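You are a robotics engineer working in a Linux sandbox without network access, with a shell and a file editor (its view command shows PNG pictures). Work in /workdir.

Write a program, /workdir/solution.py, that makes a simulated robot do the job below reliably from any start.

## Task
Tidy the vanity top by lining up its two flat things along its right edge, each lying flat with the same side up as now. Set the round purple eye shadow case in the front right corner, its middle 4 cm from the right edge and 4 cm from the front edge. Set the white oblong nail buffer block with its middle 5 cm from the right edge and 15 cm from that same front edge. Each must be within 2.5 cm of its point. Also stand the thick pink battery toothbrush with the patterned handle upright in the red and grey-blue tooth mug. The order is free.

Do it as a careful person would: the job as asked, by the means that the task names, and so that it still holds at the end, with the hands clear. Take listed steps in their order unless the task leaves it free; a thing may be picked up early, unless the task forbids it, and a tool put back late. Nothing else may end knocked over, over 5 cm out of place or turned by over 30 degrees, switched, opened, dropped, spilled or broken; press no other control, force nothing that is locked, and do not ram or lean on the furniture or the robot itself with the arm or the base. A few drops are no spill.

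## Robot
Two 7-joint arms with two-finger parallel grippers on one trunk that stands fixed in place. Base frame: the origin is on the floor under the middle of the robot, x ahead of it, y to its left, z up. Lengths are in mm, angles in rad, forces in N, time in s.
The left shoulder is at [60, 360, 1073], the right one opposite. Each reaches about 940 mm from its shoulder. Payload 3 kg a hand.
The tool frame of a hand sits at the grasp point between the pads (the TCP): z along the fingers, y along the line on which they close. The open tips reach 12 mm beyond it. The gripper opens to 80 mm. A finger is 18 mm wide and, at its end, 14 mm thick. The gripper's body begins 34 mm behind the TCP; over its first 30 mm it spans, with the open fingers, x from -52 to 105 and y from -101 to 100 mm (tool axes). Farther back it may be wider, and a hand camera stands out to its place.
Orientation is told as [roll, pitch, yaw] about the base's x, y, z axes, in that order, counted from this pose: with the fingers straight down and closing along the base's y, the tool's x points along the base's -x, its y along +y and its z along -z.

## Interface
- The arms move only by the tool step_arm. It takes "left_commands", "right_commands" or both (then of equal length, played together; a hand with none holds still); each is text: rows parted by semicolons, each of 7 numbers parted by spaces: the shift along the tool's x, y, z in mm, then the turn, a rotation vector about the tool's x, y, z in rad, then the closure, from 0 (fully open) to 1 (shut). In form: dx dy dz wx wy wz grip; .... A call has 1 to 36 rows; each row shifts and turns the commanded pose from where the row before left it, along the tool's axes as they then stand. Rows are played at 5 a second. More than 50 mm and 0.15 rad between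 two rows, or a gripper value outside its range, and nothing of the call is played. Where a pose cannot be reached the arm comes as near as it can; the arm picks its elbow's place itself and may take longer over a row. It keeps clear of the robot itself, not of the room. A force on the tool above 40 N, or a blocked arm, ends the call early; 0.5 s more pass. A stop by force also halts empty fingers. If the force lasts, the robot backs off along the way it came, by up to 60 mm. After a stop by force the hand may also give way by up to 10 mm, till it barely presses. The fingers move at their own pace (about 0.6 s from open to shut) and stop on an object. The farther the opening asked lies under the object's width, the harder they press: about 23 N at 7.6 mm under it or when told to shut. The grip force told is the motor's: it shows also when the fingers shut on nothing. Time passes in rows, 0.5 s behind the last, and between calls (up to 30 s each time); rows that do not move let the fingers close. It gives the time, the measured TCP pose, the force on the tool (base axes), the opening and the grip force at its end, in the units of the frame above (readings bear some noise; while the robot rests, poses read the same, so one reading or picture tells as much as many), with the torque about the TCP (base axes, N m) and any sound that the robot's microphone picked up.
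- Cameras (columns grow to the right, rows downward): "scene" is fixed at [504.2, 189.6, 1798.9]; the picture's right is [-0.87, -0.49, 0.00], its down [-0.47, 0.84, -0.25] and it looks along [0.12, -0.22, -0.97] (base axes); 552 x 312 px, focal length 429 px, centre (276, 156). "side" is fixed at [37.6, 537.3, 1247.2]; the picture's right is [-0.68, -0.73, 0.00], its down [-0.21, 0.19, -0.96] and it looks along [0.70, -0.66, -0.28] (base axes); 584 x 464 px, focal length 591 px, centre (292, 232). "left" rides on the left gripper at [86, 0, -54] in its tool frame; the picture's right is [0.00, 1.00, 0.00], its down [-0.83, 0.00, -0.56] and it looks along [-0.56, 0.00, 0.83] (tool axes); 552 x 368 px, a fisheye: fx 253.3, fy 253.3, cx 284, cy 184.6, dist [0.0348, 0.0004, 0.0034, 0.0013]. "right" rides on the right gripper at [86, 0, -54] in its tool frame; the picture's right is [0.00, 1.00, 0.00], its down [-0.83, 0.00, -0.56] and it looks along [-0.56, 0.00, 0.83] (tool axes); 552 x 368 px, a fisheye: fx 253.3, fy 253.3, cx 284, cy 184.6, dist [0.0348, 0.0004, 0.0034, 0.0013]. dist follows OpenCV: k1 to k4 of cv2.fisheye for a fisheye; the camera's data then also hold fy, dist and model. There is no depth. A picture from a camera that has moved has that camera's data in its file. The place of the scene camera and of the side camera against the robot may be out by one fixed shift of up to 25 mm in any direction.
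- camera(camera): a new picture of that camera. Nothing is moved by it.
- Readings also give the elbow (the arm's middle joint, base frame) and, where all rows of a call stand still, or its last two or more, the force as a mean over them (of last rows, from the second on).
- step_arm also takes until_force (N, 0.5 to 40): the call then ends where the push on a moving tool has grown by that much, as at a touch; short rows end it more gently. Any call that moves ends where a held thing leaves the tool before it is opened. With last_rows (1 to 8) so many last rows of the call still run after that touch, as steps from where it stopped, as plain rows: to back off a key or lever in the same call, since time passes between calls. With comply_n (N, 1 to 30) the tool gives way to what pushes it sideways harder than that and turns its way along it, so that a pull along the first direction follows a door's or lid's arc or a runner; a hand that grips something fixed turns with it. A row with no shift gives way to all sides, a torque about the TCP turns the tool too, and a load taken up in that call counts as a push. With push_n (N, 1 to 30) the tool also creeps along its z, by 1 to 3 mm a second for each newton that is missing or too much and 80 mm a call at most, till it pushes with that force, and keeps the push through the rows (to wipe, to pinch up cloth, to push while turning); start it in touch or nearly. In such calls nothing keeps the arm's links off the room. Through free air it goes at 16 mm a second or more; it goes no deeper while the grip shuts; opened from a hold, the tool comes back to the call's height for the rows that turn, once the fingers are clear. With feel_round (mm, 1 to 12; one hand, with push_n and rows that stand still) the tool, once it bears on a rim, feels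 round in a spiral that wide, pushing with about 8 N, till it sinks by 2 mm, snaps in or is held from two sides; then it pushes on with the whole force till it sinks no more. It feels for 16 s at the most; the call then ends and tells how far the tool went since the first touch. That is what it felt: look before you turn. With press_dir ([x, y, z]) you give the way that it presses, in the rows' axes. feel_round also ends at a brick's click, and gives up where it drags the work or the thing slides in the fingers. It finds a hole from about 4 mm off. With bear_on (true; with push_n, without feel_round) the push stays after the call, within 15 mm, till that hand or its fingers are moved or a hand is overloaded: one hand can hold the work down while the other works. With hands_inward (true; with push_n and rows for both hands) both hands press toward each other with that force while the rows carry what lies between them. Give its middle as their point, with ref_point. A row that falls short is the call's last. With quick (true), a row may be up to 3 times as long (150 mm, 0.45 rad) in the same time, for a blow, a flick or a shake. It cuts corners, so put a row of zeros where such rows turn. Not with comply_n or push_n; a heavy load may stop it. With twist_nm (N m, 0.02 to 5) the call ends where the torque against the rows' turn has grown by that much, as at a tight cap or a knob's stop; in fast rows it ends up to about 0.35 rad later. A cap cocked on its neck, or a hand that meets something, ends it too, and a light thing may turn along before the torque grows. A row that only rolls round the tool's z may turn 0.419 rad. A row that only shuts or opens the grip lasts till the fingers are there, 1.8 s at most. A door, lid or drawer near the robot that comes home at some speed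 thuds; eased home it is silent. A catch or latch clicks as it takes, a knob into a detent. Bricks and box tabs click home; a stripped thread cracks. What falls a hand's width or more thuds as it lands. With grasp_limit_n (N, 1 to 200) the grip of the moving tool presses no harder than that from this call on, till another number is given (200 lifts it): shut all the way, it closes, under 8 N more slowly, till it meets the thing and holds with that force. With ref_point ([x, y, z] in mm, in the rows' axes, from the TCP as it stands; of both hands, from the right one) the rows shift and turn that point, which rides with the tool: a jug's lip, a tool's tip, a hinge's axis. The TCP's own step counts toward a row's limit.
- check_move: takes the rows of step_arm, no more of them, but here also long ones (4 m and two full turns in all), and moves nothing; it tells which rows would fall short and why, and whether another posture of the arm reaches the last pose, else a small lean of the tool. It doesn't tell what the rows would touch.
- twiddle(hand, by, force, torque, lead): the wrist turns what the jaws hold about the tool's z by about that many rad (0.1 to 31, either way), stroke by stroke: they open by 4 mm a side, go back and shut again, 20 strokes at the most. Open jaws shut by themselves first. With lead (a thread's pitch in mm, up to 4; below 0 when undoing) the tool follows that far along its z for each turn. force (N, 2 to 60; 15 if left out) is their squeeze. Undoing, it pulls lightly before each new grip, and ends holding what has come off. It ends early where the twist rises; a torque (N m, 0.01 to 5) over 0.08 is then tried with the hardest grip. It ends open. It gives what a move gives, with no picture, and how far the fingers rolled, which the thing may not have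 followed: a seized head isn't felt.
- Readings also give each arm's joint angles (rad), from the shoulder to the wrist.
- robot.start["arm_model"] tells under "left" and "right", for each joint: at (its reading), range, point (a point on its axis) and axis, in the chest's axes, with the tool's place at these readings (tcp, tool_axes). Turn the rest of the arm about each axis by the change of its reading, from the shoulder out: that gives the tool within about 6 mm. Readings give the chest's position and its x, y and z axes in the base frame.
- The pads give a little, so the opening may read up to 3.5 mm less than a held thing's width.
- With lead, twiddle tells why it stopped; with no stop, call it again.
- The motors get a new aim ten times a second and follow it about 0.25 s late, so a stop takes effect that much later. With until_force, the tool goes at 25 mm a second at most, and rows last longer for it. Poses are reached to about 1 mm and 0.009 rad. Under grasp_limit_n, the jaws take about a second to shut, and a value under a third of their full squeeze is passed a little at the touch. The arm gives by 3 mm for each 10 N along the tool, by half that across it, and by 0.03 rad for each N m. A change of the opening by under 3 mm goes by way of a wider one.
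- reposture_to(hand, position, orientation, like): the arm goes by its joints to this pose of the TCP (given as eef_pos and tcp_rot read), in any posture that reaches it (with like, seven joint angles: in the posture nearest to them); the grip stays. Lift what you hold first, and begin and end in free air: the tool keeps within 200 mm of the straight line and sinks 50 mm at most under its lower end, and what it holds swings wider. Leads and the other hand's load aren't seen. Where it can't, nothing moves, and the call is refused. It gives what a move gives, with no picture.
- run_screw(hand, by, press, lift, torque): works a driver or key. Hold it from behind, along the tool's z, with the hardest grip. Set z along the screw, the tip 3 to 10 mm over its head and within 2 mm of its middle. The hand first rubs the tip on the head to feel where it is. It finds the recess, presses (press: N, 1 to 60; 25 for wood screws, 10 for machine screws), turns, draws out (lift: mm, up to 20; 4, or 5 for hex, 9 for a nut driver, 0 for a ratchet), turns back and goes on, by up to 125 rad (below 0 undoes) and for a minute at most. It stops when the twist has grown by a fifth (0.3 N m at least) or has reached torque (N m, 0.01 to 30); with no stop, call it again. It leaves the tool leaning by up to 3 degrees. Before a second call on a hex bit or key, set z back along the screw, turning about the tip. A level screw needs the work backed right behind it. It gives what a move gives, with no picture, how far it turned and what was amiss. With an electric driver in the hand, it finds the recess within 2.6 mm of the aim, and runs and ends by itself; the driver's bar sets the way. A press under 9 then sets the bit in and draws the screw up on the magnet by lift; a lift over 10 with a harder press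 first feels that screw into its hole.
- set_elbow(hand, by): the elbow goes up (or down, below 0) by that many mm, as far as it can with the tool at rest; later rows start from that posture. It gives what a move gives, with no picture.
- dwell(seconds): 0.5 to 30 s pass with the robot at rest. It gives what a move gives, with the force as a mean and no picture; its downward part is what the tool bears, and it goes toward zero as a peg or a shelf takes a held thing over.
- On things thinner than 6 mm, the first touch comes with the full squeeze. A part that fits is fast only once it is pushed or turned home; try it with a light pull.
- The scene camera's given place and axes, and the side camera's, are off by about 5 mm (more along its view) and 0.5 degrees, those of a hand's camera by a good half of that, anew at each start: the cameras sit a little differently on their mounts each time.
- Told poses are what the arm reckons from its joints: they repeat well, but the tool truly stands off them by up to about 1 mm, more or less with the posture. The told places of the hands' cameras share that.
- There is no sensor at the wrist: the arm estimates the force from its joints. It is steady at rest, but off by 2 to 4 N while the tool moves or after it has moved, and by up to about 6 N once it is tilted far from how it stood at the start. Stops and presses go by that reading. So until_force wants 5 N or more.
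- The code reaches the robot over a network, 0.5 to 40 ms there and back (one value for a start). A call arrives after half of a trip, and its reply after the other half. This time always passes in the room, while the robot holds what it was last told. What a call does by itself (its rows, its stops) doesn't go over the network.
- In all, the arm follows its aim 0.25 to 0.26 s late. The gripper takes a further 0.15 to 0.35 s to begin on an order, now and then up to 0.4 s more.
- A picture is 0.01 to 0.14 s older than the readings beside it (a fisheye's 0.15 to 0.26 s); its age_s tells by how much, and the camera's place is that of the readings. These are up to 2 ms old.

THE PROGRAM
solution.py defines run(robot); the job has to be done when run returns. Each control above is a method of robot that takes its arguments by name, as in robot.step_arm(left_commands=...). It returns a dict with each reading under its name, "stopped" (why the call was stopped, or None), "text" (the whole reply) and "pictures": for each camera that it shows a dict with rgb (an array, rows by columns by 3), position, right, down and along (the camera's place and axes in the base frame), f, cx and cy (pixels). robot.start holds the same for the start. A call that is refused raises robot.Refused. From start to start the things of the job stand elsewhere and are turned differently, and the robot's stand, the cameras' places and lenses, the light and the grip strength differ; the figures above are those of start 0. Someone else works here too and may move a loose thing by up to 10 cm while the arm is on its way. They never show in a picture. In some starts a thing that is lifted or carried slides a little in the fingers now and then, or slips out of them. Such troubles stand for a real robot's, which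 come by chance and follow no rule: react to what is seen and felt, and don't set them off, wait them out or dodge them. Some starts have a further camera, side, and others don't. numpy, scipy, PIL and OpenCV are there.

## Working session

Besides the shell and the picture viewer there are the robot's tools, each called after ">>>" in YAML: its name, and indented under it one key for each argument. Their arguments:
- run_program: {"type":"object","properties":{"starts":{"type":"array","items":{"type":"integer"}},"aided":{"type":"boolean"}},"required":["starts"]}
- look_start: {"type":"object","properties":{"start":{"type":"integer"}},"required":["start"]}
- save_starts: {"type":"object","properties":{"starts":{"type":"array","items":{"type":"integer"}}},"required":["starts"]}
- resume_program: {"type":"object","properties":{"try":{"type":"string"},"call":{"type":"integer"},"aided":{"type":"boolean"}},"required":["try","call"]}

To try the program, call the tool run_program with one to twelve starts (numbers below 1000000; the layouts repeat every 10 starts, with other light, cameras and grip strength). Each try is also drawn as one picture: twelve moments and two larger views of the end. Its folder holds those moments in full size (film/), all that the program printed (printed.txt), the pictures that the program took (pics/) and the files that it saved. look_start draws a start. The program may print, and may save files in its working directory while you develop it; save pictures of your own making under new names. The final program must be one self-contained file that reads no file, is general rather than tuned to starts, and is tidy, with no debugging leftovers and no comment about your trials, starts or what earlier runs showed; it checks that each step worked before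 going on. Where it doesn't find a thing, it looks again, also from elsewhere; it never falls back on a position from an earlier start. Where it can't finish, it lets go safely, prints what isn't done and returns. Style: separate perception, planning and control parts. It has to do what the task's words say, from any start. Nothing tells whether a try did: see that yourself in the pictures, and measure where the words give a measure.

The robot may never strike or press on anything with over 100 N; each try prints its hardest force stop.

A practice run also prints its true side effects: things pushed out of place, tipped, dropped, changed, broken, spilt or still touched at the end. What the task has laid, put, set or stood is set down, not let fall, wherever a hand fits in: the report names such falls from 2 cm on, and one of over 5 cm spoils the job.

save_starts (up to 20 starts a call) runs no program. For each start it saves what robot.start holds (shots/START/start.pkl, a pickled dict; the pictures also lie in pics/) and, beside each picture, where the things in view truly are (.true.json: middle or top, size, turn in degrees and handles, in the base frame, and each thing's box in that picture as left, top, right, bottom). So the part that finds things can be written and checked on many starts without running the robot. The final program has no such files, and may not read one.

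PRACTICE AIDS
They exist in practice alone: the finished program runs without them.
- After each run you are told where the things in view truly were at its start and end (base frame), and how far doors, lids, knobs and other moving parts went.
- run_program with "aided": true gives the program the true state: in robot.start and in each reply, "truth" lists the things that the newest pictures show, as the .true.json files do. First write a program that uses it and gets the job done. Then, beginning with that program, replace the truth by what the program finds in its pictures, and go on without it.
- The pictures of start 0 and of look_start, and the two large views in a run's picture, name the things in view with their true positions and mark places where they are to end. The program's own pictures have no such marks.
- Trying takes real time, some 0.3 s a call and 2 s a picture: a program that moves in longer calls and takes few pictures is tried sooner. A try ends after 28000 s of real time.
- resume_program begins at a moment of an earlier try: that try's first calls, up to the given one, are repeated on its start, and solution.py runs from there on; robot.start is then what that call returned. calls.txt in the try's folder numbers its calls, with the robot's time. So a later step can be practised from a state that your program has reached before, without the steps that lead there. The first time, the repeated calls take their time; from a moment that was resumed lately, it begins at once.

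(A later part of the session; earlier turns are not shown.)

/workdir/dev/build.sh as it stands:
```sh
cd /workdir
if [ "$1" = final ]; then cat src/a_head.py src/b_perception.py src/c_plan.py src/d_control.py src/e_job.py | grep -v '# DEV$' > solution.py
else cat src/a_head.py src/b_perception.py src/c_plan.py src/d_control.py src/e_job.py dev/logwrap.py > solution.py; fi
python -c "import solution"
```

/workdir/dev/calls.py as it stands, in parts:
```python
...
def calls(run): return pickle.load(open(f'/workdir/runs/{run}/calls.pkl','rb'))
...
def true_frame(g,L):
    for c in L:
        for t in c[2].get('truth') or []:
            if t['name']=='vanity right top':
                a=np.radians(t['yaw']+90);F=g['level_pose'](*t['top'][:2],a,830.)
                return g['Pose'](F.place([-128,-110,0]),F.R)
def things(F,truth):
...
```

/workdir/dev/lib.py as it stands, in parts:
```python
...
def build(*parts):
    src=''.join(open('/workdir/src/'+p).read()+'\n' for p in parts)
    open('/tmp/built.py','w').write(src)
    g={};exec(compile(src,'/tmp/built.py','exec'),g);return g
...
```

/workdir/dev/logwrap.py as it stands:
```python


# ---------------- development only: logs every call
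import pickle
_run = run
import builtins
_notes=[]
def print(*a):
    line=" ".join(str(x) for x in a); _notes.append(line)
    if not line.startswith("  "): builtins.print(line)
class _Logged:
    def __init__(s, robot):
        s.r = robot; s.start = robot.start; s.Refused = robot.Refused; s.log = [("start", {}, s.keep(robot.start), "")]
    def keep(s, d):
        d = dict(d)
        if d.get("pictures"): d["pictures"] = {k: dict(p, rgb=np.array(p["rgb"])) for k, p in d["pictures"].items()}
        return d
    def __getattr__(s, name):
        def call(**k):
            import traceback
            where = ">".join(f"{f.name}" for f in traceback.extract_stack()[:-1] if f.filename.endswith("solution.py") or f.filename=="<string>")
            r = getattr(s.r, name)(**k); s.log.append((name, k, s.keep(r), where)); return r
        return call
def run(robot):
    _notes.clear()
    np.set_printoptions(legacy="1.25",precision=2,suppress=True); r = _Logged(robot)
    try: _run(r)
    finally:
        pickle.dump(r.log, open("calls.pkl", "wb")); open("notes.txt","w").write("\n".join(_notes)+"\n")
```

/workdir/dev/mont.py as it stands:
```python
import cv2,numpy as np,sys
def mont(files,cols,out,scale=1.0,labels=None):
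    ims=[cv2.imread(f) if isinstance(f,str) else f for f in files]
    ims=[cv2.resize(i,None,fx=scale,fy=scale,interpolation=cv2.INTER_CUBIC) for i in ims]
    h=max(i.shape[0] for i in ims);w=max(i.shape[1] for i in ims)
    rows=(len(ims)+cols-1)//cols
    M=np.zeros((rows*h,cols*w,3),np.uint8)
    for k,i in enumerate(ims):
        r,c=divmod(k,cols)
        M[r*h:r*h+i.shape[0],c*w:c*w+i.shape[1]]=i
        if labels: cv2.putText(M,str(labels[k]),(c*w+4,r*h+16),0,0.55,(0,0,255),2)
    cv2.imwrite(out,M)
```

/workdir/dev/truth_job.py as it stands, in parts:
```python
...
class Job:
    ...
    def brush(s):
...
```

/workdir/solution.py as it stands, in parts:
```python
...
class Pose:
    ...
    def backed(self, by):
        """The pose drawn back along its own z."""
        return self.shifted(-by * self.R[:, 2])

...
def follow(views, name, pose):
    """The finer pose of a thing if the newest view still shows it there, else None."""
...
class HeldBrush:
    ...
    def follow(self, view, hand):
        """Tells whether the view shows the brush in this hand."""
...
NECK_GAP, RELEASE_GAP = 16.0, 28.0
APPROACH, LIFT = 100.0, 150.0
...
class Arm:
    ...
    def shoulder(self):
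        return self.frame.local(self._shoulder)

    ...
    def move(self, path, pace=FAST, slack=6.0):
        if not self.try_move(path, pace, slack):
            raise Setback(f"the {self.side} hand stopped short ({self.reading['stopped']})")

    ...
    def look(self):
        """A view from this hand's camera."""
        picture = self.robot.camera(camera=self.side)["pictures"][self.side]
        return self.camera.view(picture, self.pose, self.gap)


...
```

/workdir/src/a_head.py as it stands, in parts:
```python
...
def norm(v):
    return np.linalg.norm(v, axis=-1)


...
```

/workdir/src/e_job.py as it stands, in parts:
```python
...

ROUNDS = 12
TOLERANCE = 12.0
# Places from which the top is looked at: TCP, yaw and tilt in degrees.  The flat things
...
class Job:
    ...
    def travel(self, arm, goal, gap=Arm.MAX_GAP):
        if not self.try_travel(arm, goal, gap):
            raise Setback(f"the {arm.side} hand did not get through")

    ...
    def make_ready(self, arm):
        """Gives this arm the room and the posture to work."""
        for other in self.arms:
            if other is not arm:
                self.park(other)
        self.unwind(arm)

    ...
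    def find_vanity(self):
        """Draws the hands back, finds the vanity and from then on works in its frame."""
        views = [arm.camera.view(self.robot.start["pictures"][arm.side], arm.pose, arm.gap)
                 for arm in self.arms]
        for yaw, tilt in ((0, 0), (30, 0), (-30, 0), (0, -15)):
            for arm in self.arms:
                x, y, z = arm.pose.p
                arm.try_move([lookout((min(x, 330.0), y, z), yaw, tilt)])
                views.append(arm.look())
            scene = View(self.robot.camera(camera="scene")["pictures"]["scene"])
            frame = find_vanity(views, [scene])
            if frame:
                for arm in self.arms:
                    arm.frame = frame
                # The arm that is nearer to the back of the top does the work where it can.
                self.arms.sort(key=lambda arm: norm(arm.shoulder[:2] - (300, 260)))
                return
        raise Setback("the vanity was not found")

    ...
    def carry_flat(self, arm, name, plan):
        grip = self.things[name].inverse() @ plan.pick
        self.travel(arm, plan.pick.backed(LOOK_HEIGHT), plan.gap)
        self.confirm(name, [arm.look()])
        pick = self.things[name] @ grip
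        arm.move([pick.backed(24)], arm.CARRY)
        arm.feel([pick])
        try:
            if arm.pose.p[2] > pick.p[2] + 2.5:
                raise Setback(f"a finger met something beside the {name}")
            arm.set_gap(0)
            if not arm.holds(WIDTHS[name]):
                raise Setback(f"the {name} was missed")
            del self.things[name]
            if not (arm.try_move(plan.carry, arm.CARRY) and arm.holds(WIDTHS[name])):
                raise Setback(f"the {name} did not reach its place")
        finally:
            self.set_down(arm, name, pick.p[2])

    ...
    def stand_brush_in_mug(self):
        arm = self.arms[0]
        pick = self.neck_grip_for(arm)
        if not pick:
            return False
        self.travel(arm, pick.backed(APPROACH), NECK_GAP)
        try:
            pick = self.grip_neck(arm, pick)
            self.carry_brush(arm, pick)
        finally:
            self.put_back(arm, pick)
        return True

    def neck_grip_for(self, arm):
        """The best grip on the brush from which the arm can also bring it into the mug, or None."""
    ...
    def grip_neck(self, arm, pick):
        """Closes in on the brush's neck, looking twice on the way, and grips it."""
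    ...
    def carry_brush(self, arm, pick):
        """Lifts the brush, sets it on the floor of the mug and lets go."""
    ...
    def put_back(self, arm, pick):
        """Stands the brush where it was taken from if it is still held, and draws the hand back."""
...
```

>>> run_program:
  starts: [52,46,48,53,54,55,57,59]
  aided: true

```text
start 52: the program ran to its end; ended at 170 s after 117 calls; force stops 0; side effects: none; picture: runs/017_start52/film.png
truly, at the start (base frame, mm): nail buffer middle [537.0, 71.0, 838.0], turned -90.0 degrees; vanity right top top [600.0, 0.0, 830.0], turned -90.0 degrees; eye shadow case middle [619.0, 79.0, 835.0], turned -70.0 degrees; battery toothbrush middle [806.0, 157.0, 919.0], turned -90.0 degrees; tooth mug middle [789.0, 78.0, 893.0], turned -90.0 degrees; lotion bottle pump middle [667.0, -326.0, 993.0], slid to -0.0 (shut 0.0, open 13.0); lotion bottle pump middle [766.0, -318.0, 1033.0], slid to -0.0 (shut 0.0, open 13.0); mouth rinse bottle flip lid middle [754.0, -41.0, 1000.0], turned to -0.0 degrees (shut 0.0, open 150.0); toothbrush middle [710.0, -41.0, 938.0], turned -141.0 degrees; toothbrush middle [723.0, -53.0, 938.0], turned -122.0 degrees; toothbrush middle [702.0, -24.0, 938.0], turned -165.0 degrees; toothbrush middle [701.0, -8.0, 938.0], turned 175.0 degrees; deodorant can cap middle [624.0, -448.0, 961.0], turned -80.0 degrees; toothbrush middle [706.0, 9.0, 938.0], turned 153.0 degrees; toothbrush middle [788.0, -38.0, 938.0], turned -33.0 degrees; washbasin tap lever middle [777.0, 398.0, 937.0], turned to -0.0 degrees (shut 0.0, open 28.0)
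truly, at the end (base frame, mm): nail buffer middle [623.0, -59.0, 838.0], turned 1.0 degrees; vanity right top top [600.0, 0.0, 830.0], turned -90.0 degrees; eye shadow case middle [512.0, -68.0, 835.0], turned -70.0 degrees; battery toothbrush middle [792.0, 72.0, 923.0], turned -111.0 degrees; tooth mug middle [789.0, 78.0, 893.0], turned -90.0 degrees; lotion bottle pump middle [667.0, -326.0, 993.0], slid to -0.0 (shut 0.0, open 13.0); washbasin tap lever middle [777.0, 398.0, 937.0], turned to -0.0 degrees (shut 0.0, open 28.0); deodorant can cap middle [624.0, -448.0, 961.0], turned -80.0 degrees
truly, parts that move: lotion bottle pump slides from 0 (shut) to 13 (open) mm: -0 at the start, -0 to -0 on the way, -0 at the end; mouth rinse bottle flip lid turns from 0 (shut) to 150 (open) degrees: -0 at the start, -0 to -0 on the way, -0 at the end; washbasin tap lever turns from 0 (shut) to 28 (open) degrees: -0 at the start, -0 to -0 on the way, -0 at the end; eye shadow case lid turns from 0 (shut) to 125 (open) degrees: -0 at the start, -0 to -0 on the way, -0 at the end
Done.

start 46: the program ran to its end; ended at 170 s after 117 calls; force stops 0; side effects: none; picture: runs/017_start46/film.png
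truly, at the start (base frame, mm): nail buffer middle [460.0, -6.0, 838.0], turned -90.0 degrees; vanity right top top [550.0, 0.0, 830.0], turned -90.0 degrees; eye shadow case middle [549.0, 95.0, 835.0], turned -109.0 degrees; battery toothbrush middle [756.0, 157.0, 919.0], turned -90.0 degrees; tooth mug middle [739.0, 78.0, 893.0], turned -90.0 degrees; lotion bottle pump middle [617.0, -326.0, 993.0], slid to -0.0 (shut 0.0, open 13.0); lotion bottle pump middle [716.0, -318.0, 1033.0], slid to -0.0 (shut 0.0, open 13.0); mouth rinse bottle flip lid middle [704.0, -41.0, 1000.0], turned to -0.0 degrees (shut 0.0, open 150.0); washbasin tap lever middle [727.0, 398.0, 937.0], turned to -0.0 degrees (shut 0.0, open 28.0); toothbrush middle [673.0, -53.0, 938.0], turned -122.0 degrees; toothbrush middle [660.0, -41.0, 938.0], turned -141.0 degrees; toothbrush middle [652.0, -24.0, 938.0], turned -165.0 degrees; toothbrush middle [651.0, -8.0, 938.0], turned 175.0 degrees; deodorant can cap middle [574.0, -448.0, 961.0], turned -80.0 degrees; toothbrush middle [656.0, 9.0, 938.0], turned 153.0 degrees; toothbrush middle [738.0, -38.0, 938.0], turned -33.0 degrees
truly, at the end (base frame, mm): nail buffer middle [575.0, -59.0, 838.0], turned 1.0 degrees; vanity right top top [550.0, 0.0, 830.0], turned -90.0 degrees; eye shadow case middle [463.0, -69.0, 835.0], turned -109.0 degrees; battery toothbrush middle [739.0, 70.0, 923.0], turned -110.0 degrees; tooth mug middle [739.0, 78.0, 893.0], turned -90.0 degrees; lotion bottle pump middle [617.0, -326.0, 993.0], slid to -0.0 (shut 0.0, open 13.0); deodorant can cap middle [574.0, -448.0, 961.0], turned -80.0 degrees; sun spray bottle cap middle [568.0, -538.0, 946.0], turned -90.0 degrees; deodorant can cap middle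 [568.0, -362.0, 856.0], turned -90.0 degrees; lotion bottle pump middle [716.0, -318.0, 1033.0], slid to -0.0 (shut 0.0, open 13.0); washbasin tap lever middle [727.0, 398.0, 937.0], turned to -0.0 degrees (shut 0.0, open 28.0); hairspray can cap middle [672.0, -450.0, 951.0], turned -90.0 degrees; deodorant can middle [574.0, -448.0, 863.0], turned -80.0 degrees
truly, parts that move: lotion bottle pump slides from 0 (shut) to 13 (open) mm: -0 at the start, -0 to -0 on the way, -0 at the end; mouth rinse bottle flip lid turns from 0 (shut) to 150 (open) degrees: -0 at the start, -0 to -0 on the way, -0 at the end; washbasin tap lever turns from 0 (shut) to 28 (open) degrees: -0 at the start, -0 to -0 on the way, -0 at the end; eye shadow case lid turns from 0 (shut) to 125 (open) degrees: -0 at the start, -0 to -0 on the way, -0 at the end
Done.

start 48: the program ran to its end; ended at 161 s after 114 calls; force stops 0; side effects: none; picture: runs/017_start48/film.png
truly, at the start (base frame, mm): nail buffer middle [638.0, -80.0, 838.0], turned -90.0 degrees; vanity right top top [700.0, -50.0, 830.0], turned -90.0 degrees; eye shadow case middle [740.0, 10.0, 835.0], turned -90.0 degrees; battery toothbrush middle [906.0, 107.0, 919.0], turned -90.0 degrees; tooth mug middle [889.0, 28.0, 893.0], turned -90.0 degrees; lotion bottle pump middle [767.0, -376.0, 993.0], slid to -0.0 (shut 0.0, open 13.0); washbasin tap lever middle [877.0, 348.0, 937.0], turned to -0.0 degrees (shut 0.0, open 28.0); lotion bottle pump middle [866.0, -368.0, 1033.0], slid to -0.0 (shut 0.0, open 13.0); toothbrush middle [810.0, -92.0, 938.0], turned -141.0 degrees; toothbrush middle [802.0, -75.0, 938.0], turned -165.0 degrees; deodorant can cap middle [724.0, -498.0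, 961.0], turned -80.0 degrees; mouth rinse bottle flip lid middle [854.0, -91.0, 1000.0], turned to -0.0 degrees (shut 0.0, open 150.0); toothbrush middle [823.0, -103.0, 938.0], turned -122.0 degrees; toothbrush middle [801.0, -58.0, 938.0], turned 175.0 degrees; toothbrush middle [806.0, -41.0, 938.0], turned 153.0 degrees; deodorant can cap middle [718.0, -412.0, 856.0], turned -90.0 degrees
truly, at the end (base frame, mm): nail buffer middle [722.0, -111.0, 838.0], turned 0.0 degrees; vanity right top top [700.0, -50.0, 830.0], turned -90.0 degrees; eye shadow case middle [611.0, -121.0, 835.0], turned -91.0 degrees; battery toothbrush middle [889.0, 22.0, 923.0], turned -110.0 degrees; tooth mug middle [889.0, 28.0, 893.0], turned -90.0 degrees; washbasin tap lever middle [877.0, 348.0, 937.0], turned to -0.0 degrees (shut 0.0, open 28.0); hand lotion bottle pump middle [895.0, 601.0, 1029.0], slid to -0.0 (shut 0.0, open 13.0)
truly, parts that move: lotion bottle pump slides from 0 (shut) to 13 (open) mm: -0 at the start, -0 to -0 on the way, -0 at the end; washbasin tap lever turns from 0 (shut) to 28 (open) degrees: -0 at the start, -0 to -0 on the way, -0 at the end; mouth rinse bottle flip lid turns from 0 (shut) to 150 (open) degrees: -0 at the start, -0 to -0 on the way, -0 at the end; eye shadow case lid turns from 0 (shut) to 125 (open) degrees: -0 at the start, -0 to 1.5 on the way, -0 at the end; hand lotion bottle pump slides from 0 (shut) to 13 (open) mm: -0 at the start, -0 to -0 on the way, -0 at the end
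Done.

start 53: the program ran to its end; ended at 194 s after 138 calls; force stops 0; side effects: none; picture: runs/017_start53/film.png
truly, at the start (base frame, mm): nail buffer middle [519.0, -43.0, 838.0], turned -90.0 degrees; vanity right top top [600.0, -50.0, 830.0], turned -90.0 degrees; eye shadow case middle [640.0, 10.0, 835.0], turned -90.0 degrees; battery toothbrush middle [806.0, 107.0, 919.0], turned -90.0 degrees; tooth mug middle [789.0, 28.0, 893.0], turned -90.0 degrees; lotion bottle pump middle [667.0, -376.0, 993.0], slid to -0.0 (shut 0.0, open 13.0); washbasin tap lever middle [777.0, 348.0, 937.0], turned to -0.0 degrees (shut 0.0, open 28.0); toothbrush middle [706.0, -41.0, 938.0], turned 153.0 degrees; lotion bottle pump middle [766.0, -368.0, 1033.0], slid to -0.0 (shut 0.0, open 13.0); toothbrush middle [772.0, -22.0, 938.0], turned 60.0 degrees; toothbrush middle [701.0, -58.0, 938.0], turned 175.0 degrees; mouth rinse bottle flip lid middle [754.0, -91.0, 1000.0], turned to -0.0 degrees (shut 0.0, open 150.0); deodorant can cap middle [624.0, -498.0, 961.0], turned -80.0 degrees; toothbrush middle [702.0, -74.0, 938.0], turned -165.0 degrees; battery toothbrush middle [808.0, 77.0, 919.0], turned -90.0 degrees; toothbrush middle [710.0, -91.0, 938.0], turned -141.0 degrees
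truly, at the end (base frame, mm): nail buffer middle [625.0, -110.0, 838.0], turned 1.0 degrees; vanity right top top [600.0, -50.0, 830.0], turned -90.0 degrees; eye shadow case middle [513.0, -122.0, 835.0], turned -104.0 degrees; battery toothbrush middle [796.0, 20.0, 923.0], turned -116.0 degrees; tooth mug middle [791.0, 26.0, 893.0], turned -90.0 degrees; lotion bottle pump middle [667.0, -376.0, 993.0], slid to -0.0 (shut 0.0, open 13.0); deodorant can cap middle [624.0, -498.0, 961.0], turned -80.0 degrees; washbasin tap lever middle [777.0, 348.0, 937.0], turned to -0.0 degrees (shut 0.0, open 28.0); hand lotion bottle pump middle [795.0, 601.0, 1029.0], slid to -0.0 (shut 0.0, open 13.0); sun spray bottle cap middle [618.0, -588.0, 946.0], turned -90.0 degrees
truly, parts that move: lotion bottle pump slides from 0 (shut) to 13 (open) mm: -0 at the start, -0 to -0 on the way, -0 at the end; washbasin tap lever turns from 0 (shut) to 28 (open) degrees: -0 at the start, -0 to -0 on the way, -0 at the end; mouth rinse bottle flip lid turns from 0 (shut) to 150 (open) degrees: -0 at the start, -0 to -0 on the way, -0 at the end; eye shadow case lid turns from 0 (shut) to 125 (open) degrees: -0 at the start, -0 to -0 on the way, -0 at the end; hand lotion bottle pump slides from 0 (shut) to 13 (open) mm: -0 at the start, -0 to -0 on the way, -0 at the end
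Looking again: the case did not reach its place
Done.

start 54: the program ran to its end; ended at 191 s after 137 calls; force stops 0; side effects: none; picture: runs/017_start54/film.png
truly, at the start (base frame, mm): nail buffer middle [592.0, -40.0, 838.0], turned -90.0 degrees; vanity right top top [650.0, -100.0, 830.0], turned -90.0 degrees; eye shadow case middle [679.0, -65.0, 835.0], turned -17.0 degrees; battery toothbrush middle [856.0, 57.0, 919.0], turned -90.0 degrees; tooth mug middle [839.0, -22.0, 893.0], turned -90.0 degrees; lotion bottle pump middle [717.0, -426.0, 993.0], slid to -0.0 (shut 0.0, open 13.0); mouth rinse bottle flip lid middle [804.0, -141.0, 1000.0], turned to -0.0 degrees (shut 0.0, open 150.0); toothbrush middle [752.0, -125.0, 938.0], turned -165.0 degrees; toothbrush middle [760.0, -142.0, 938.0], turned -141.0 degrees; toothbrush middle [751.0, -108.0, 938.0], turned 175.0 degrees; toothbrush middle [773.0, -153.0, 938.0], turned -122.0 degrees; toothbrush middle [756.0, -91.0, 938.0], turned 153.0 degrees; lotion bottle pump middle [816.0, -418.0, 1033.0], slid to -0.0 (shut 0.0, open 13.0)
truly, at the end (base frame, mm): nail buffer middle [674.0, -158.0, 838.0], turned 1.0 degrees; vanity right top top [650.0, -100.0, 830.0], turned -90.0 degrees; eye shadow case middle [559.0, -169.0, 835.0], turned -17.0 degrees; battery toothbrush middle [844.0, -28.0, 923.0], turned -116.0 degrees; tooth mug middle [839.0, -22.0, 893.0], turned -90.0 degrees; washbasin tap lever middle [827.0, 298.0, 937.0], turned to -0.0 degrees (shut 0.0, open 28.0); hand lotion bottle pump middle [845.0, 551.0, 1029.0], slid to -0.0 (shut 0.0, open 13.0)
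truly, parts that move: lotion bottle pump slides from 0 (shut) to 13 (open) mm: -0 at the start, -0 to -0 on the way, -0 at the end; mouth rinse bottle flip lid turns from 0 (shut) to 150 (open) degrees: -0 at the start, -0 to -0 on the way, -0 at the end; eye shadow case lid turns from 0 (shut) to 125 (open) degrees: -0 at the start, -0 to -0 on the way, -0 at the end; washbasin tap lever turns from 0 (shut) to 28 (open) degrees: -0 at the start, -0 to -0 on the way, -0 at the end; hand lotion bottle pump slides from 0 (shut) to 13 (open) mm: -0 at the start, -0 to -0 on the way, -0 at the end
Looking again: the buffer was missed
Done.

start 55: the program ran to its end; ended at 174 s after 120 calls; force stops 0; side effects: none; picture: runs/017_start55/film.png
truly, at the start (base frame, mm): nail buffer middle [402.0, 59.0, 838.0], turned -90.0 degrees; vanity right top top [500.0, -50.0, 830.0], turned -90.0 degrees; eye shadow case middle [506.0, 41.0, 835.0], turned 95.0 degrees; battery toothbrush middle [706.0, 107.0, 919.0], turned -90.0 degrees; tooth mug middle [689.0, 28.0, 893.0], turned -90.0 degrees; lotion bottle pump middle [666.0, -368.0, 1033.0], slid to -0.0 (shut 0.0, open 13.0); lotion bottle pump middle [567.0, -376.0, 993.0], slid to -0.0 (shut 0.0, open 13.0); mouth rinse bottle flip lid middle [654.0, -91.0, 1000.0], turned to -0.0 degrees (shut 0.0, open 150.0); washbasin tap lever middle [677.0, 348.0, 937.0], turned to -0.0 degrees (shut 0.0, open 28.0); deodorant can cap middle [524.0, -498.0, 961.0], turned -80.0 degrees; hairspray can cap middle [622.0, -500.0, 951.0], turned -90.0 degrees; toothbrush middle [623.0, -103.0, 938.0], turned -122.0 degrees; toothbrush middle [610.0, -91.0, 938.0], turned -141.0 degrees; dry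 shampoo can cap middle [678.0, -555.0, 991.0], turned -90.0 degrees; toothbrush middle [672.0, -22.0, 938.0], turned 60.0 degrees; toothbrush middle [606.0, -41.0, 938.0], turned 153.0 degrees
truly, at the end (base frame, mm): nail buffer middle [525.0, -109.0, 838.0], turned 0.0 degrees; vanity right top top [500.0, -50.0, 830.0], turned -90.0 degrees; eye shadow case middle [412.0, -121.0, 835.0], turned 95.0 degrees; battery toothbrush middle [684.0, 24.0, 923.0], turned -113.0 degrees; tooth mug middle [689.0, 28.0, 893.0], turned -90.0 degrees; lotion bottle pump middle [567.0, -376.0, 993.0], slid to -0.0 (shut 0.0, open 13.0); deodorant can cap middle [524.0, -498.0, 961.0], turned -80.0 degrees; washbasin tap lever middle [677.0, 348.0, 937.0], turned to -0.0 degrees (shut 0.0, open 28.0); lotion bottle pump middle [666.0, -368.0, 1033.0], slid to -0.0 (shut 0.0, open 13.0); sun spray bottle cap middle [518.0, -588.0, 946.0], turned -90.0 degrees; hand lotion bottle pump middle [695.0, 601.0, 1029.0], slid to -0.0 (shut 0.0, open 13.0); hairspray can cap middle [622.0, -500.0, 951.0], turned -90.0 degrees
truly, parts that move: lotion bottle pump slides from 0 (shut) to 13 (open) mm: -0 at the start, -0 to -0 on the way, -0 at the end; mouth rinse bottle flip lid turns from 0 (shut) to 150 (open) degrees: -0 at the start, -0 to -0 on the way, -0 at the end; washbasin tap lever turns from 0 (shut) to 28 (open) degrees: -0 at the start, -0 to -0 on the way, -0 at the end; eye shadow case lid turns from 0 (shut) to 125 (open) degrees: -0 at the start, -0 to -0 on the way, -0 at the end; hand lotion bottle pump slides from 0 (shut) to 13 (open) mm: -0 at the start, -0 to -0 on the way, -0 at the end
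Done.

start 57: the program ran to its end; ended at 173 s after 120 calls; force stops 0; side effects: none; picture: runs/017_start57/film.png
truly, at the start (base frame, mm): nail buffer middle [377.0, 488.0, 838.0], turned -45.0 degrees; vanity right top top [459.0, 531.0, 830.0], turned -45.0 degrees; eye shadow case middle [439.0, 650.0, 835.0], turned 130.0 degrees; battery toothbrush middle [494.0, 787.0, 919.0], turned -45.0 degrees; tooth mug middle [538.0, 719.0, 893.0], turned -45.0 degrees; toothbrush middle [536.0, 597.0, 938.0], turned -140.0 degrees; toothbrush middle [528.0, 612.0, 938.0], turned -161.0 degrees; toothbrush middle [549.0, 585.0, 938.0], turned -120.0 degrees; mouth rinse bottle flip lid middle [598.0, 611.0, 1000.0], turned to -0.0 degrees (shut 0.0, open 150.0); toothbrush middle [566.0, 579.0, 938.0], turned -96.0 degrees; toothbrush middle [583.0, 580.0, 938.0], turned -77.0 degrees; toothbrush middle [561.0, 672.0, 938.0], turned 105.0 degrees; toothpaste tube middle [544.0, 639.0, 920.0], turned 30.0 degrees; deodorant can cap middle [793.0, 231.0, 961.0], turned -35.0 degrees; eye shadow case lid middle [439.0, 650.0, 843.0], turned to -0.0 degrees (shut 0.0, open 125.0); mouth rinse bottle middle [598.0, 611.0, 917.0], turned -45.0 degrees
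truly, at the end (base frame, mm): nail buffer middle [517.0, 504.0, 838.0], turned 45.0 degrees; vanity right top top [459.0, 531.0, 830.0], turned -45.0 degrees; eye shadow case middle [447.0, 418.0, 835.0], turned 130.0 degrees; battery toothbrush middle [540.0, 719.0, 923.0], turned -71.0 degrees; tooth mug middle [538.0, 719.0, 893.0], turned -45.0 degrees; washbasin tap lever middle [303.0, 937.0, 937.0], turned to -0.0 degrees (shut 0.0, open 28.0)
truly, parts that move: mouth rinse bottle flip lid turns from 0 (shut) to 150 (open) degrees: -0 at the start, -0 to -0 on the way, -0 at the end; eye shadow case lid turns from 0 (shut) to 125 (open) degrees: -0 at the start, -0 to -0 on the way, -0 at the end; washbasin tap lever turns from 0 (shut) to 28 (open) degrees: -0 at the start, -0 to -0 on the way, -0 at the end; lotion bottle pump slides from 0 (shut) to 13 (open) mm: -0 at the start, -0 to -0 on the way, -0 at the end
Done.

start 59: the program ran to its end; ended at 163 s after 114 calls; force stops 0; side effects: none; picture: runs/017_start59/film.png
truly, at the start (base frame, mm): nail buffer middle [497.0, -64.0, 838.0], turned -90.0 degrees; vanity right top top [600.0, -50.0, 830.0], turned -90.0 degrees; eye shadow case middle [574.0, 1.0, 835.0], turned -118.0 degrees; battery toothbrush middle [806.0, 107.0, 919.0], turned -90.0 degrees; tooth mug middle [789.0, 28.0, 893.0], turned -90.0 degrees; lotion bottle pump middle [667.0, -376.0, 993.0], slid to -0.0 (shut 0.0, open 13.0); washbasin tap lever middle [777.0, 348.0, 937.0], turned to -0.0 degrees (shut 0.0, open 28.0); lotion bottle pump middle [766.0, -368.0, 1033.0], slid to -0.0 (shut 0.0, open 13.0); mouth rinse bottle flip lid middle [754.0, -91.0, 1000.0], turned to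 -0.0 degrees (shut 0.0, open 150.0); toothbrush middle [710.0, -91.0, 938.0], turned -141.0 degrees; toothbrush middle [702.0, -74.0, 938.0], turned -165.0 degrees; toothbrush middle [723.0, -103.0, 938.0], turned -122.0 degrees; toothbrush middle [701.0, -58.0, 938.0], turned 175.0 degrees; toothbrush middle [706.0, -41.0, 938.0], turned 153.0 degrees; deodorant can cap middle [624.0, -498.0, 961.0], turned -80.0 degrees; toothbrush middle [772.0, -22.0, 938.0], turned 60.0 degrees
truly, at the end (base frame, mm): nail buffer middle [622.0, -112.0, 838.0], turned -1.0 degrees; vanity right top top [600.0, -50.0, 830.0], turned -90.0 degrees; eye shadow case middle [511.0, -120.0, 835.0], turned -118.0 degrees; battery toothbrush middle [791.0, 22.0, 923.0], turned -112.0 degrees; tooth mug middle [789.0, 28.0, 893.0], turned -90.0 degrees; lotion bottle pump middle [667.0, -376.0, 993.0], slid to -0.0 (shut 0.0, open 13.0); deodorant can cap middle [624.0, -498.0, 961.0], turned -80.0 degrees; washbasin tap lever middle [777.0, 348.0, 937.0], turned to -0.0 degrees (shut 0.0, open 28.0); hand lotion bottle pump middle [795.0, 601.0, 1029.0], slid to -0.0 (shut 0.0, open 13.0); sun spray bottle cap middle [618.0, -588.0, 946.0], turned -90.0 degrees; deodorant can cap middle [618.0, -412.0, 856.0], turned -90.0 degrees
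truly, parts that move: lotion bottle pump slides from 0 (shut) to 13 (open) mm: -0 at the start, -0 to -0 on the way, -0 at the end; washbasin tap lever turns from 0 (shut) to 28 (open) degrees: -0 at the start, -0 to -0 on the way, -0 at the end; mouth rinse bottle flip lid turns from 0 (shut) to 150 (open) degrees: -0 at the start, -0 to -0 on the way, -0 at the end; eye shadow case lid turns from 0 (shut) to 125 (open) degrees: -0 at the start, -0 to -0 on the way, -0 at the end; hand lotion bottle pump slides from 0 (shut) to 13 (open) mm: -0 at the start, -0 to -0 on the way, -0 at the end
Done.
```

```bash
cd /workdir; cat > dev/stats.py <<'E'
import sys,glob,os,re
sys.path.insert(0,'/workdir/dev')
from calls import *
g=build('a_head.py','b_perception.py')
runs=sorted(os.path.basename(p) for pat in sys.argv[1:] for p in glob.glob('runs/'+pat))
sc={}
for run in runs:
    for l in open(f'runs/{run}/notes.txt'):
        m=re.match(r'  (find [a-z ]+|follow [a-z]+|held) \[.*\] \[(\S+)\s+(\S+)\s*\]',l)
        if m and float(m[2])>0.01: sc.setdefault(m[1],[]).append((float(m[2]),float(m[3]),run))
        m=re.match(r'  in mug (\S+)',l)
        if m: sc.setdefault('in mug '+str(float(m[1])>.4),[]).append((float(m[1]),0,run))
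        m=re.match(r'  vanity (\S+) (\S+) (\S+) \[(\S+?)[,\]]',l)
        if m: sc.setdefault('vanity',[]).append((round(float(m[1]),2),round(float(m[3])/float(m[4]),2),run))
    L=calls(run);F=true_frame(g,L)
    if not F: continue
    last={};s=''
    for i,c in enumerate(L):
        T=things(F,c[2].get('truth'))
        for n in('buffer','case'):
            if n in T:
                if n in last and np.linalg.norm(T[n][0]-last[n][0])>10 and c[0]=='step_arm' and c[2].get('left_finger_gap',0)>40 and c[2].get('right_finger_gap',0)>40 and 'set_down' not in c[3]:
                    s+=f" MOVED {n} {last[n][0][:2].round()}->{T[n][0][:2].round()} d={np.linalg.norm(T[n][0]-last[n][0]):.0f} turn={np.degrees(T[n][1]-last[n][1]):.0f} in {c[3].split('>')[-4:-2]}"
                last[n]=T[n]
        if c[0]=='step_arm' and ('put_back' in c[3] or 'carry_brush>set_gap' in c[3]) and 'brush' in T: s+=f" {T['brush'][0].round().astype(int)}t{T['brush'][2]}"
        if c[0]=='reposture_to': s+=' UNWIND'
    print(run,s)
for k,v in sc.items(): print(k,len(v),'low',sorted(v)[:2],'high',max(v)[0],'least2',min(x[1] for x in v))
E
python3 dev/stats.py '015_*' '016_*' '017_*' | sed 's/  */ /g'
```

```text
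015_start10 MOVED buffer [ 55. 186.]->[ 32. 101.] d=88 turn=0 in ['carry_flat', 'move'] MOVED case [116. 147.]->[39. 40.] d=132 turn=-1 in ['move_a_flat', 'carry_flat'] [309 187 93]t0 [309 187 93]t0 [309 187 93]t0 UNWIND
015_start16 MOVED case [127. 205.]->[40. 41.] d=186 turn=-1 in ['move_a_flat', 'carry_flat'] [312 186 93]t1 [312 187 93]t0 [312 187 93]t0 UNWIND
015_start17 UNWIND MOVED case [199. 210.]->[39. 42.] d=232 turn=0 in ['move_a_flat', 'carry_flat'] [311 188 93]t0 [311 188 93]t0 [311 188 93]t0 UNWIND
015_start41 MOVED case [139. 194.]->[39. 40.] d=184 turn=0 in ['move_a_flat', 'carry_flat'] [311 186 93]t0 [311 186 93]t0 [311 186 93]t0
016_start42 MOVED case [148. 189.]->[40. 43.] d=182 turn=0 in ['move_a_flat', 'carry_flat'] [316 185 93]t0 [316 185 93]t0 [316 185 93]t0 UNWIND
016_start43 MOVED buffer [ 47. 117.]->[122. 61.] d=94 turn=7 in ['carry_flat', 'move'] UNWIND UNWIND MOVED case [169. 170.]->[40. 40.] d=184 turn=0 in ['move_a_flat', 'carry_flat'] [312 190 93]t0 [311 190 93]t0 [311 190 93]t0
016_start44 MOVED case [157. 145.]->[184. 193.] d=55 turn=1 in ['carry_flat', 'move'] MOVED case [184. 192.]->[39. 43.] d=208 turn=0 in ['move_a_flat', 'carry_flat'] [309 188 93]t0 [309 188 93]t0 [309 188 93]t0
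016_start45 MOVED case [134. 201.]->[40. 43.] d=184 turn=0 in ['move_a_flat', 'carry_flat'] UNWIND [312 190 93]t0 [312 190 93]t0 [312 190 93]t0 UNWIND
016_start46 MOVED case [126. 205.]->[40. 41.] d=186 turn=0 in ['move_a_flat', 'carry_flat'] [308 191 94]t8 [302 199 94]t6 [306 190 93]t0 UNWIND
016_start47 UNWIND MOVED case [196. 208.]->[40. 40.] d=229 turn=0 in ['move_a_flat', 'carry_flat'] [309 192 94]t5 [303 195 94]t9 [310 182 93]t0 UNWIND
016_start48 MOVED case [168. 170.]->[38. 40.] d=184 turn=0 in ['move_a_flat', 'carry_flat'] [306 193 94]t7 [305 193 94]t11 [313 179 93]t0
016_start49 MOVED case [102. 161.]->[47. 78.] d=100 turn=-6 in ['carry_flat', 'move'] MOVED case [46. 77.]->[38. 40.] d=40 turn=0 in ['move_a_flat', 'carry_flat'] [315 183 93]t0 [315 183 93]t0 [315 183 93]t0
016_start50 MOVED buffer [ 55. 186.]->[52. 95.] d=91 turn=-5 in ['carry_flat', 'move'] MOVED case [115. 146.]->[39. 41.] d=130 turn=0 in ['move_a_flat', 'carry_flat'] [311 190 93]t0 [310 190 93]t0 [310 190 93]t0
016_start51 MOVED case [139. 193.]->[39. 39.] d=184 turn=0 in ['move_a_flat', 'carry_flat'] [311 191 94]t4 [309 185 93]t0 [309 185 93]t0
016_start52 MOVED buffer [ 65. 181.]->[ 41. 127.] d=59 turn=-3 in ['carry_flat', 'move'] MOVED case [147. 189.]->[40. 41.] d=183 turn=0 in ['move_a_flat', 'carry_flat'] [311 193 94]t4 [295 207 109]t5 [244 240 146]t5 UNWIND UNWIND
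016_start53 MOVED case [168. 170.]->[ 86. 154.] d=84 turn=-4 in ['carry_flat', 'move'] MOVED case [36. 58.]->[39. 39.] d=23 turn=0 in ['move_a_flat', 'carry_flat'] [310 193 94]t7 [302 193 94]t14 [302 194 94]t14
017_start46 MOVED case [127. 205.]->[40. 41.] d=186 turn=0 in ['move_a_flat', 'carry_flat'] [317 180 93]t0 [317 180 93]t0 [317 180 93]t0 UNWIND
017_start48 MOVED case [168. 170.]->[39. 40.] d=183 turn=-1 in ['move_a_flat', 'carry_flat'] [317 182 93]t0 [317 182 93]t0 [317 182 93]t0
017_start52 MOVED case [147. 189.]->[40. 41.] d=183 turn=0 in ['move_a_flat', 'carry_flat'] [320 182 93]t0 [320 182 93]t0 [320 182 93]t0 UNWIND
017_start53 MOVED case [124. 105.]->[40. 39.] d=107 turn=-5 in ['move_a_flat', 'carry_flat'] [324 180 93]t0 [324 180 93]t0 [324 180 93]t0
017_start54 MOVED buffer [ 70. 170.]->[80. 98.] d=73 turn=0 in ['carry_flat', 'move'] MOVED case [157. 145.]->[39. 41.] d=158 turn=0 in ['move_a_flat', 'carry_flat'] [322 182 93]t0 [322 182 93]t0 [322 182 93]t0
017_start55 MOVED case [134. 201.]->[40. 39.] d=188 turn=0 in ['move_a_flat', 'carry_flat'] UNWIND [313 190 94]t4 [312 184 93]t0 [312 184 93]t0 UNWIND
017_start57 UNWIND MOVED case [197. 208.]->[40. 40.] d=230 turn=0 in ['move_a_flat', 'carry_flat'] [318 186 93]t0 [318 186 93]t0 [318 186 93]t0 UNWIND
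017_start59 MOVED case [101. 160.]->[39. 41.] d=135 turn=0 in ['move_a_flat', 'carry_flat'] [319 182 93]t0 [319 182 93]t0 [319 182 93]t0
vanity 24 low [(0.85, 1.97, '016_start51'), (0.88, 1.68, '016_start43')] high 0.97 least2 1.43
find buffer 108 low [(0.6, 0.95, '017_start57'), (0.61, 1.0, '017_start55')] high 0.85 least2 0.84
find case 108 low [(0.68, 1.0, '016_start51'), (0.77, 0.91, '016_start48')] high 0.84 least2 0.81
find brush 82 low [(0.84, 1.0, '017_start59'), (0.86, 1.0, '015_start10')] high 0.89 least2 1.0
find green brush 111 low [(0.79, 1.0, '016_start49'), (0.81, 1.0, '016_start49')] high 0.91 least2 1.0
find mug 111 low [(0.14, 0.97, '016_start52'), (0.14, 0.97, '016_start52')] high 0.78 least2 0.82
in mug False 82 low [(0.0, 0, '015_start10'), (0.0, 0, '015_start10')] high 0.01 least2 0
follow buffer 29 low [(0.52, 1.0, '016_start43'), (0.65, 1.0, '016_start49')] high 0.82 least2 1.0
follow case 29 low [(0.59, 1.0, '016_start44'), (0.62, 1.0, '017_start48')] high 0.79 least2 1.0
follow brush 48 low [(0.77, 1.0, '016_start42'), (0.81, 1.0, '016_start50')] high 0.89 least2 1.0
held 96 low [(0.69, 0.88, '016_start46'), (0.72, 0.88, '016_start46')] high 0.9 least2 0.85
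follow mug 48 low [(0.55, 0.4, '016_start46'), (0.69, 0.42, '017_start59')] high 0.9 least2 0.27
in mug True 23 low [(0.88, 0, '016_start53'), (0.98, 0, '017_start53')] high 1.0 least2 0
```

```bash
cd /workdir; cp solution.py dev/sol_017.py; python3 - <<'E'
p='src/e_job.py'; s=open(p).read()
s=s.replace('''        arm = self.arms[0]
        pick = self.neck_grip_for(arm)
        if not pick:
            return False
        self.travel(arm, pick.backed(APPROACH), NECK_GAP)
        try:
            pick = self.grip_neck(arm, pick)
            self.carry_brush(arm, pick)
        finally:
            self.put_back(arm, pick)
        return True
''','''        """Tells whether an arm could reach the brush."""
        for arm in self.arms:
            self.make_ready(arm)
            pick = self.neck_grip_for(arm)
            if pick:
                self.travel(arm, pick.backed(APPROACH), NECK_GAP)
                try:
                    pick = self.grip_neck(arm, pick)
                    self.carry_brush(arm, pick)
                finally:
                    self.put_back(arm, pick)
                return True
        return False
''')
s=s.replace('''        arm.move([pick.backed(24)], arm.CARRY)
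''','''        arm.move([pick.backed(24)], arm.CARRY)
        follow([arm.look()], name, self.things[name])  # DEV
''')
s=s.replace('''                self.arms.sort(key=lambda arm: norm(arm.shoulder[:2] - (300, 260)))
''','''                self.arms.sort(key=lambda arm: norm(arm.shoulder[:2] - (300, 260)))
                if FORCE_RIGHT: self.arms.sort(key=lambda arm: arm.side != "right")  # DEV
''')
s=s.replace("ROUNDS = 12\n","FORCE_RIGHT = True  # DEV\nROUNDS = 12\n")
open(p,'w').write(s)
E
bash dev/build.sh
```

```text
(no output)
```

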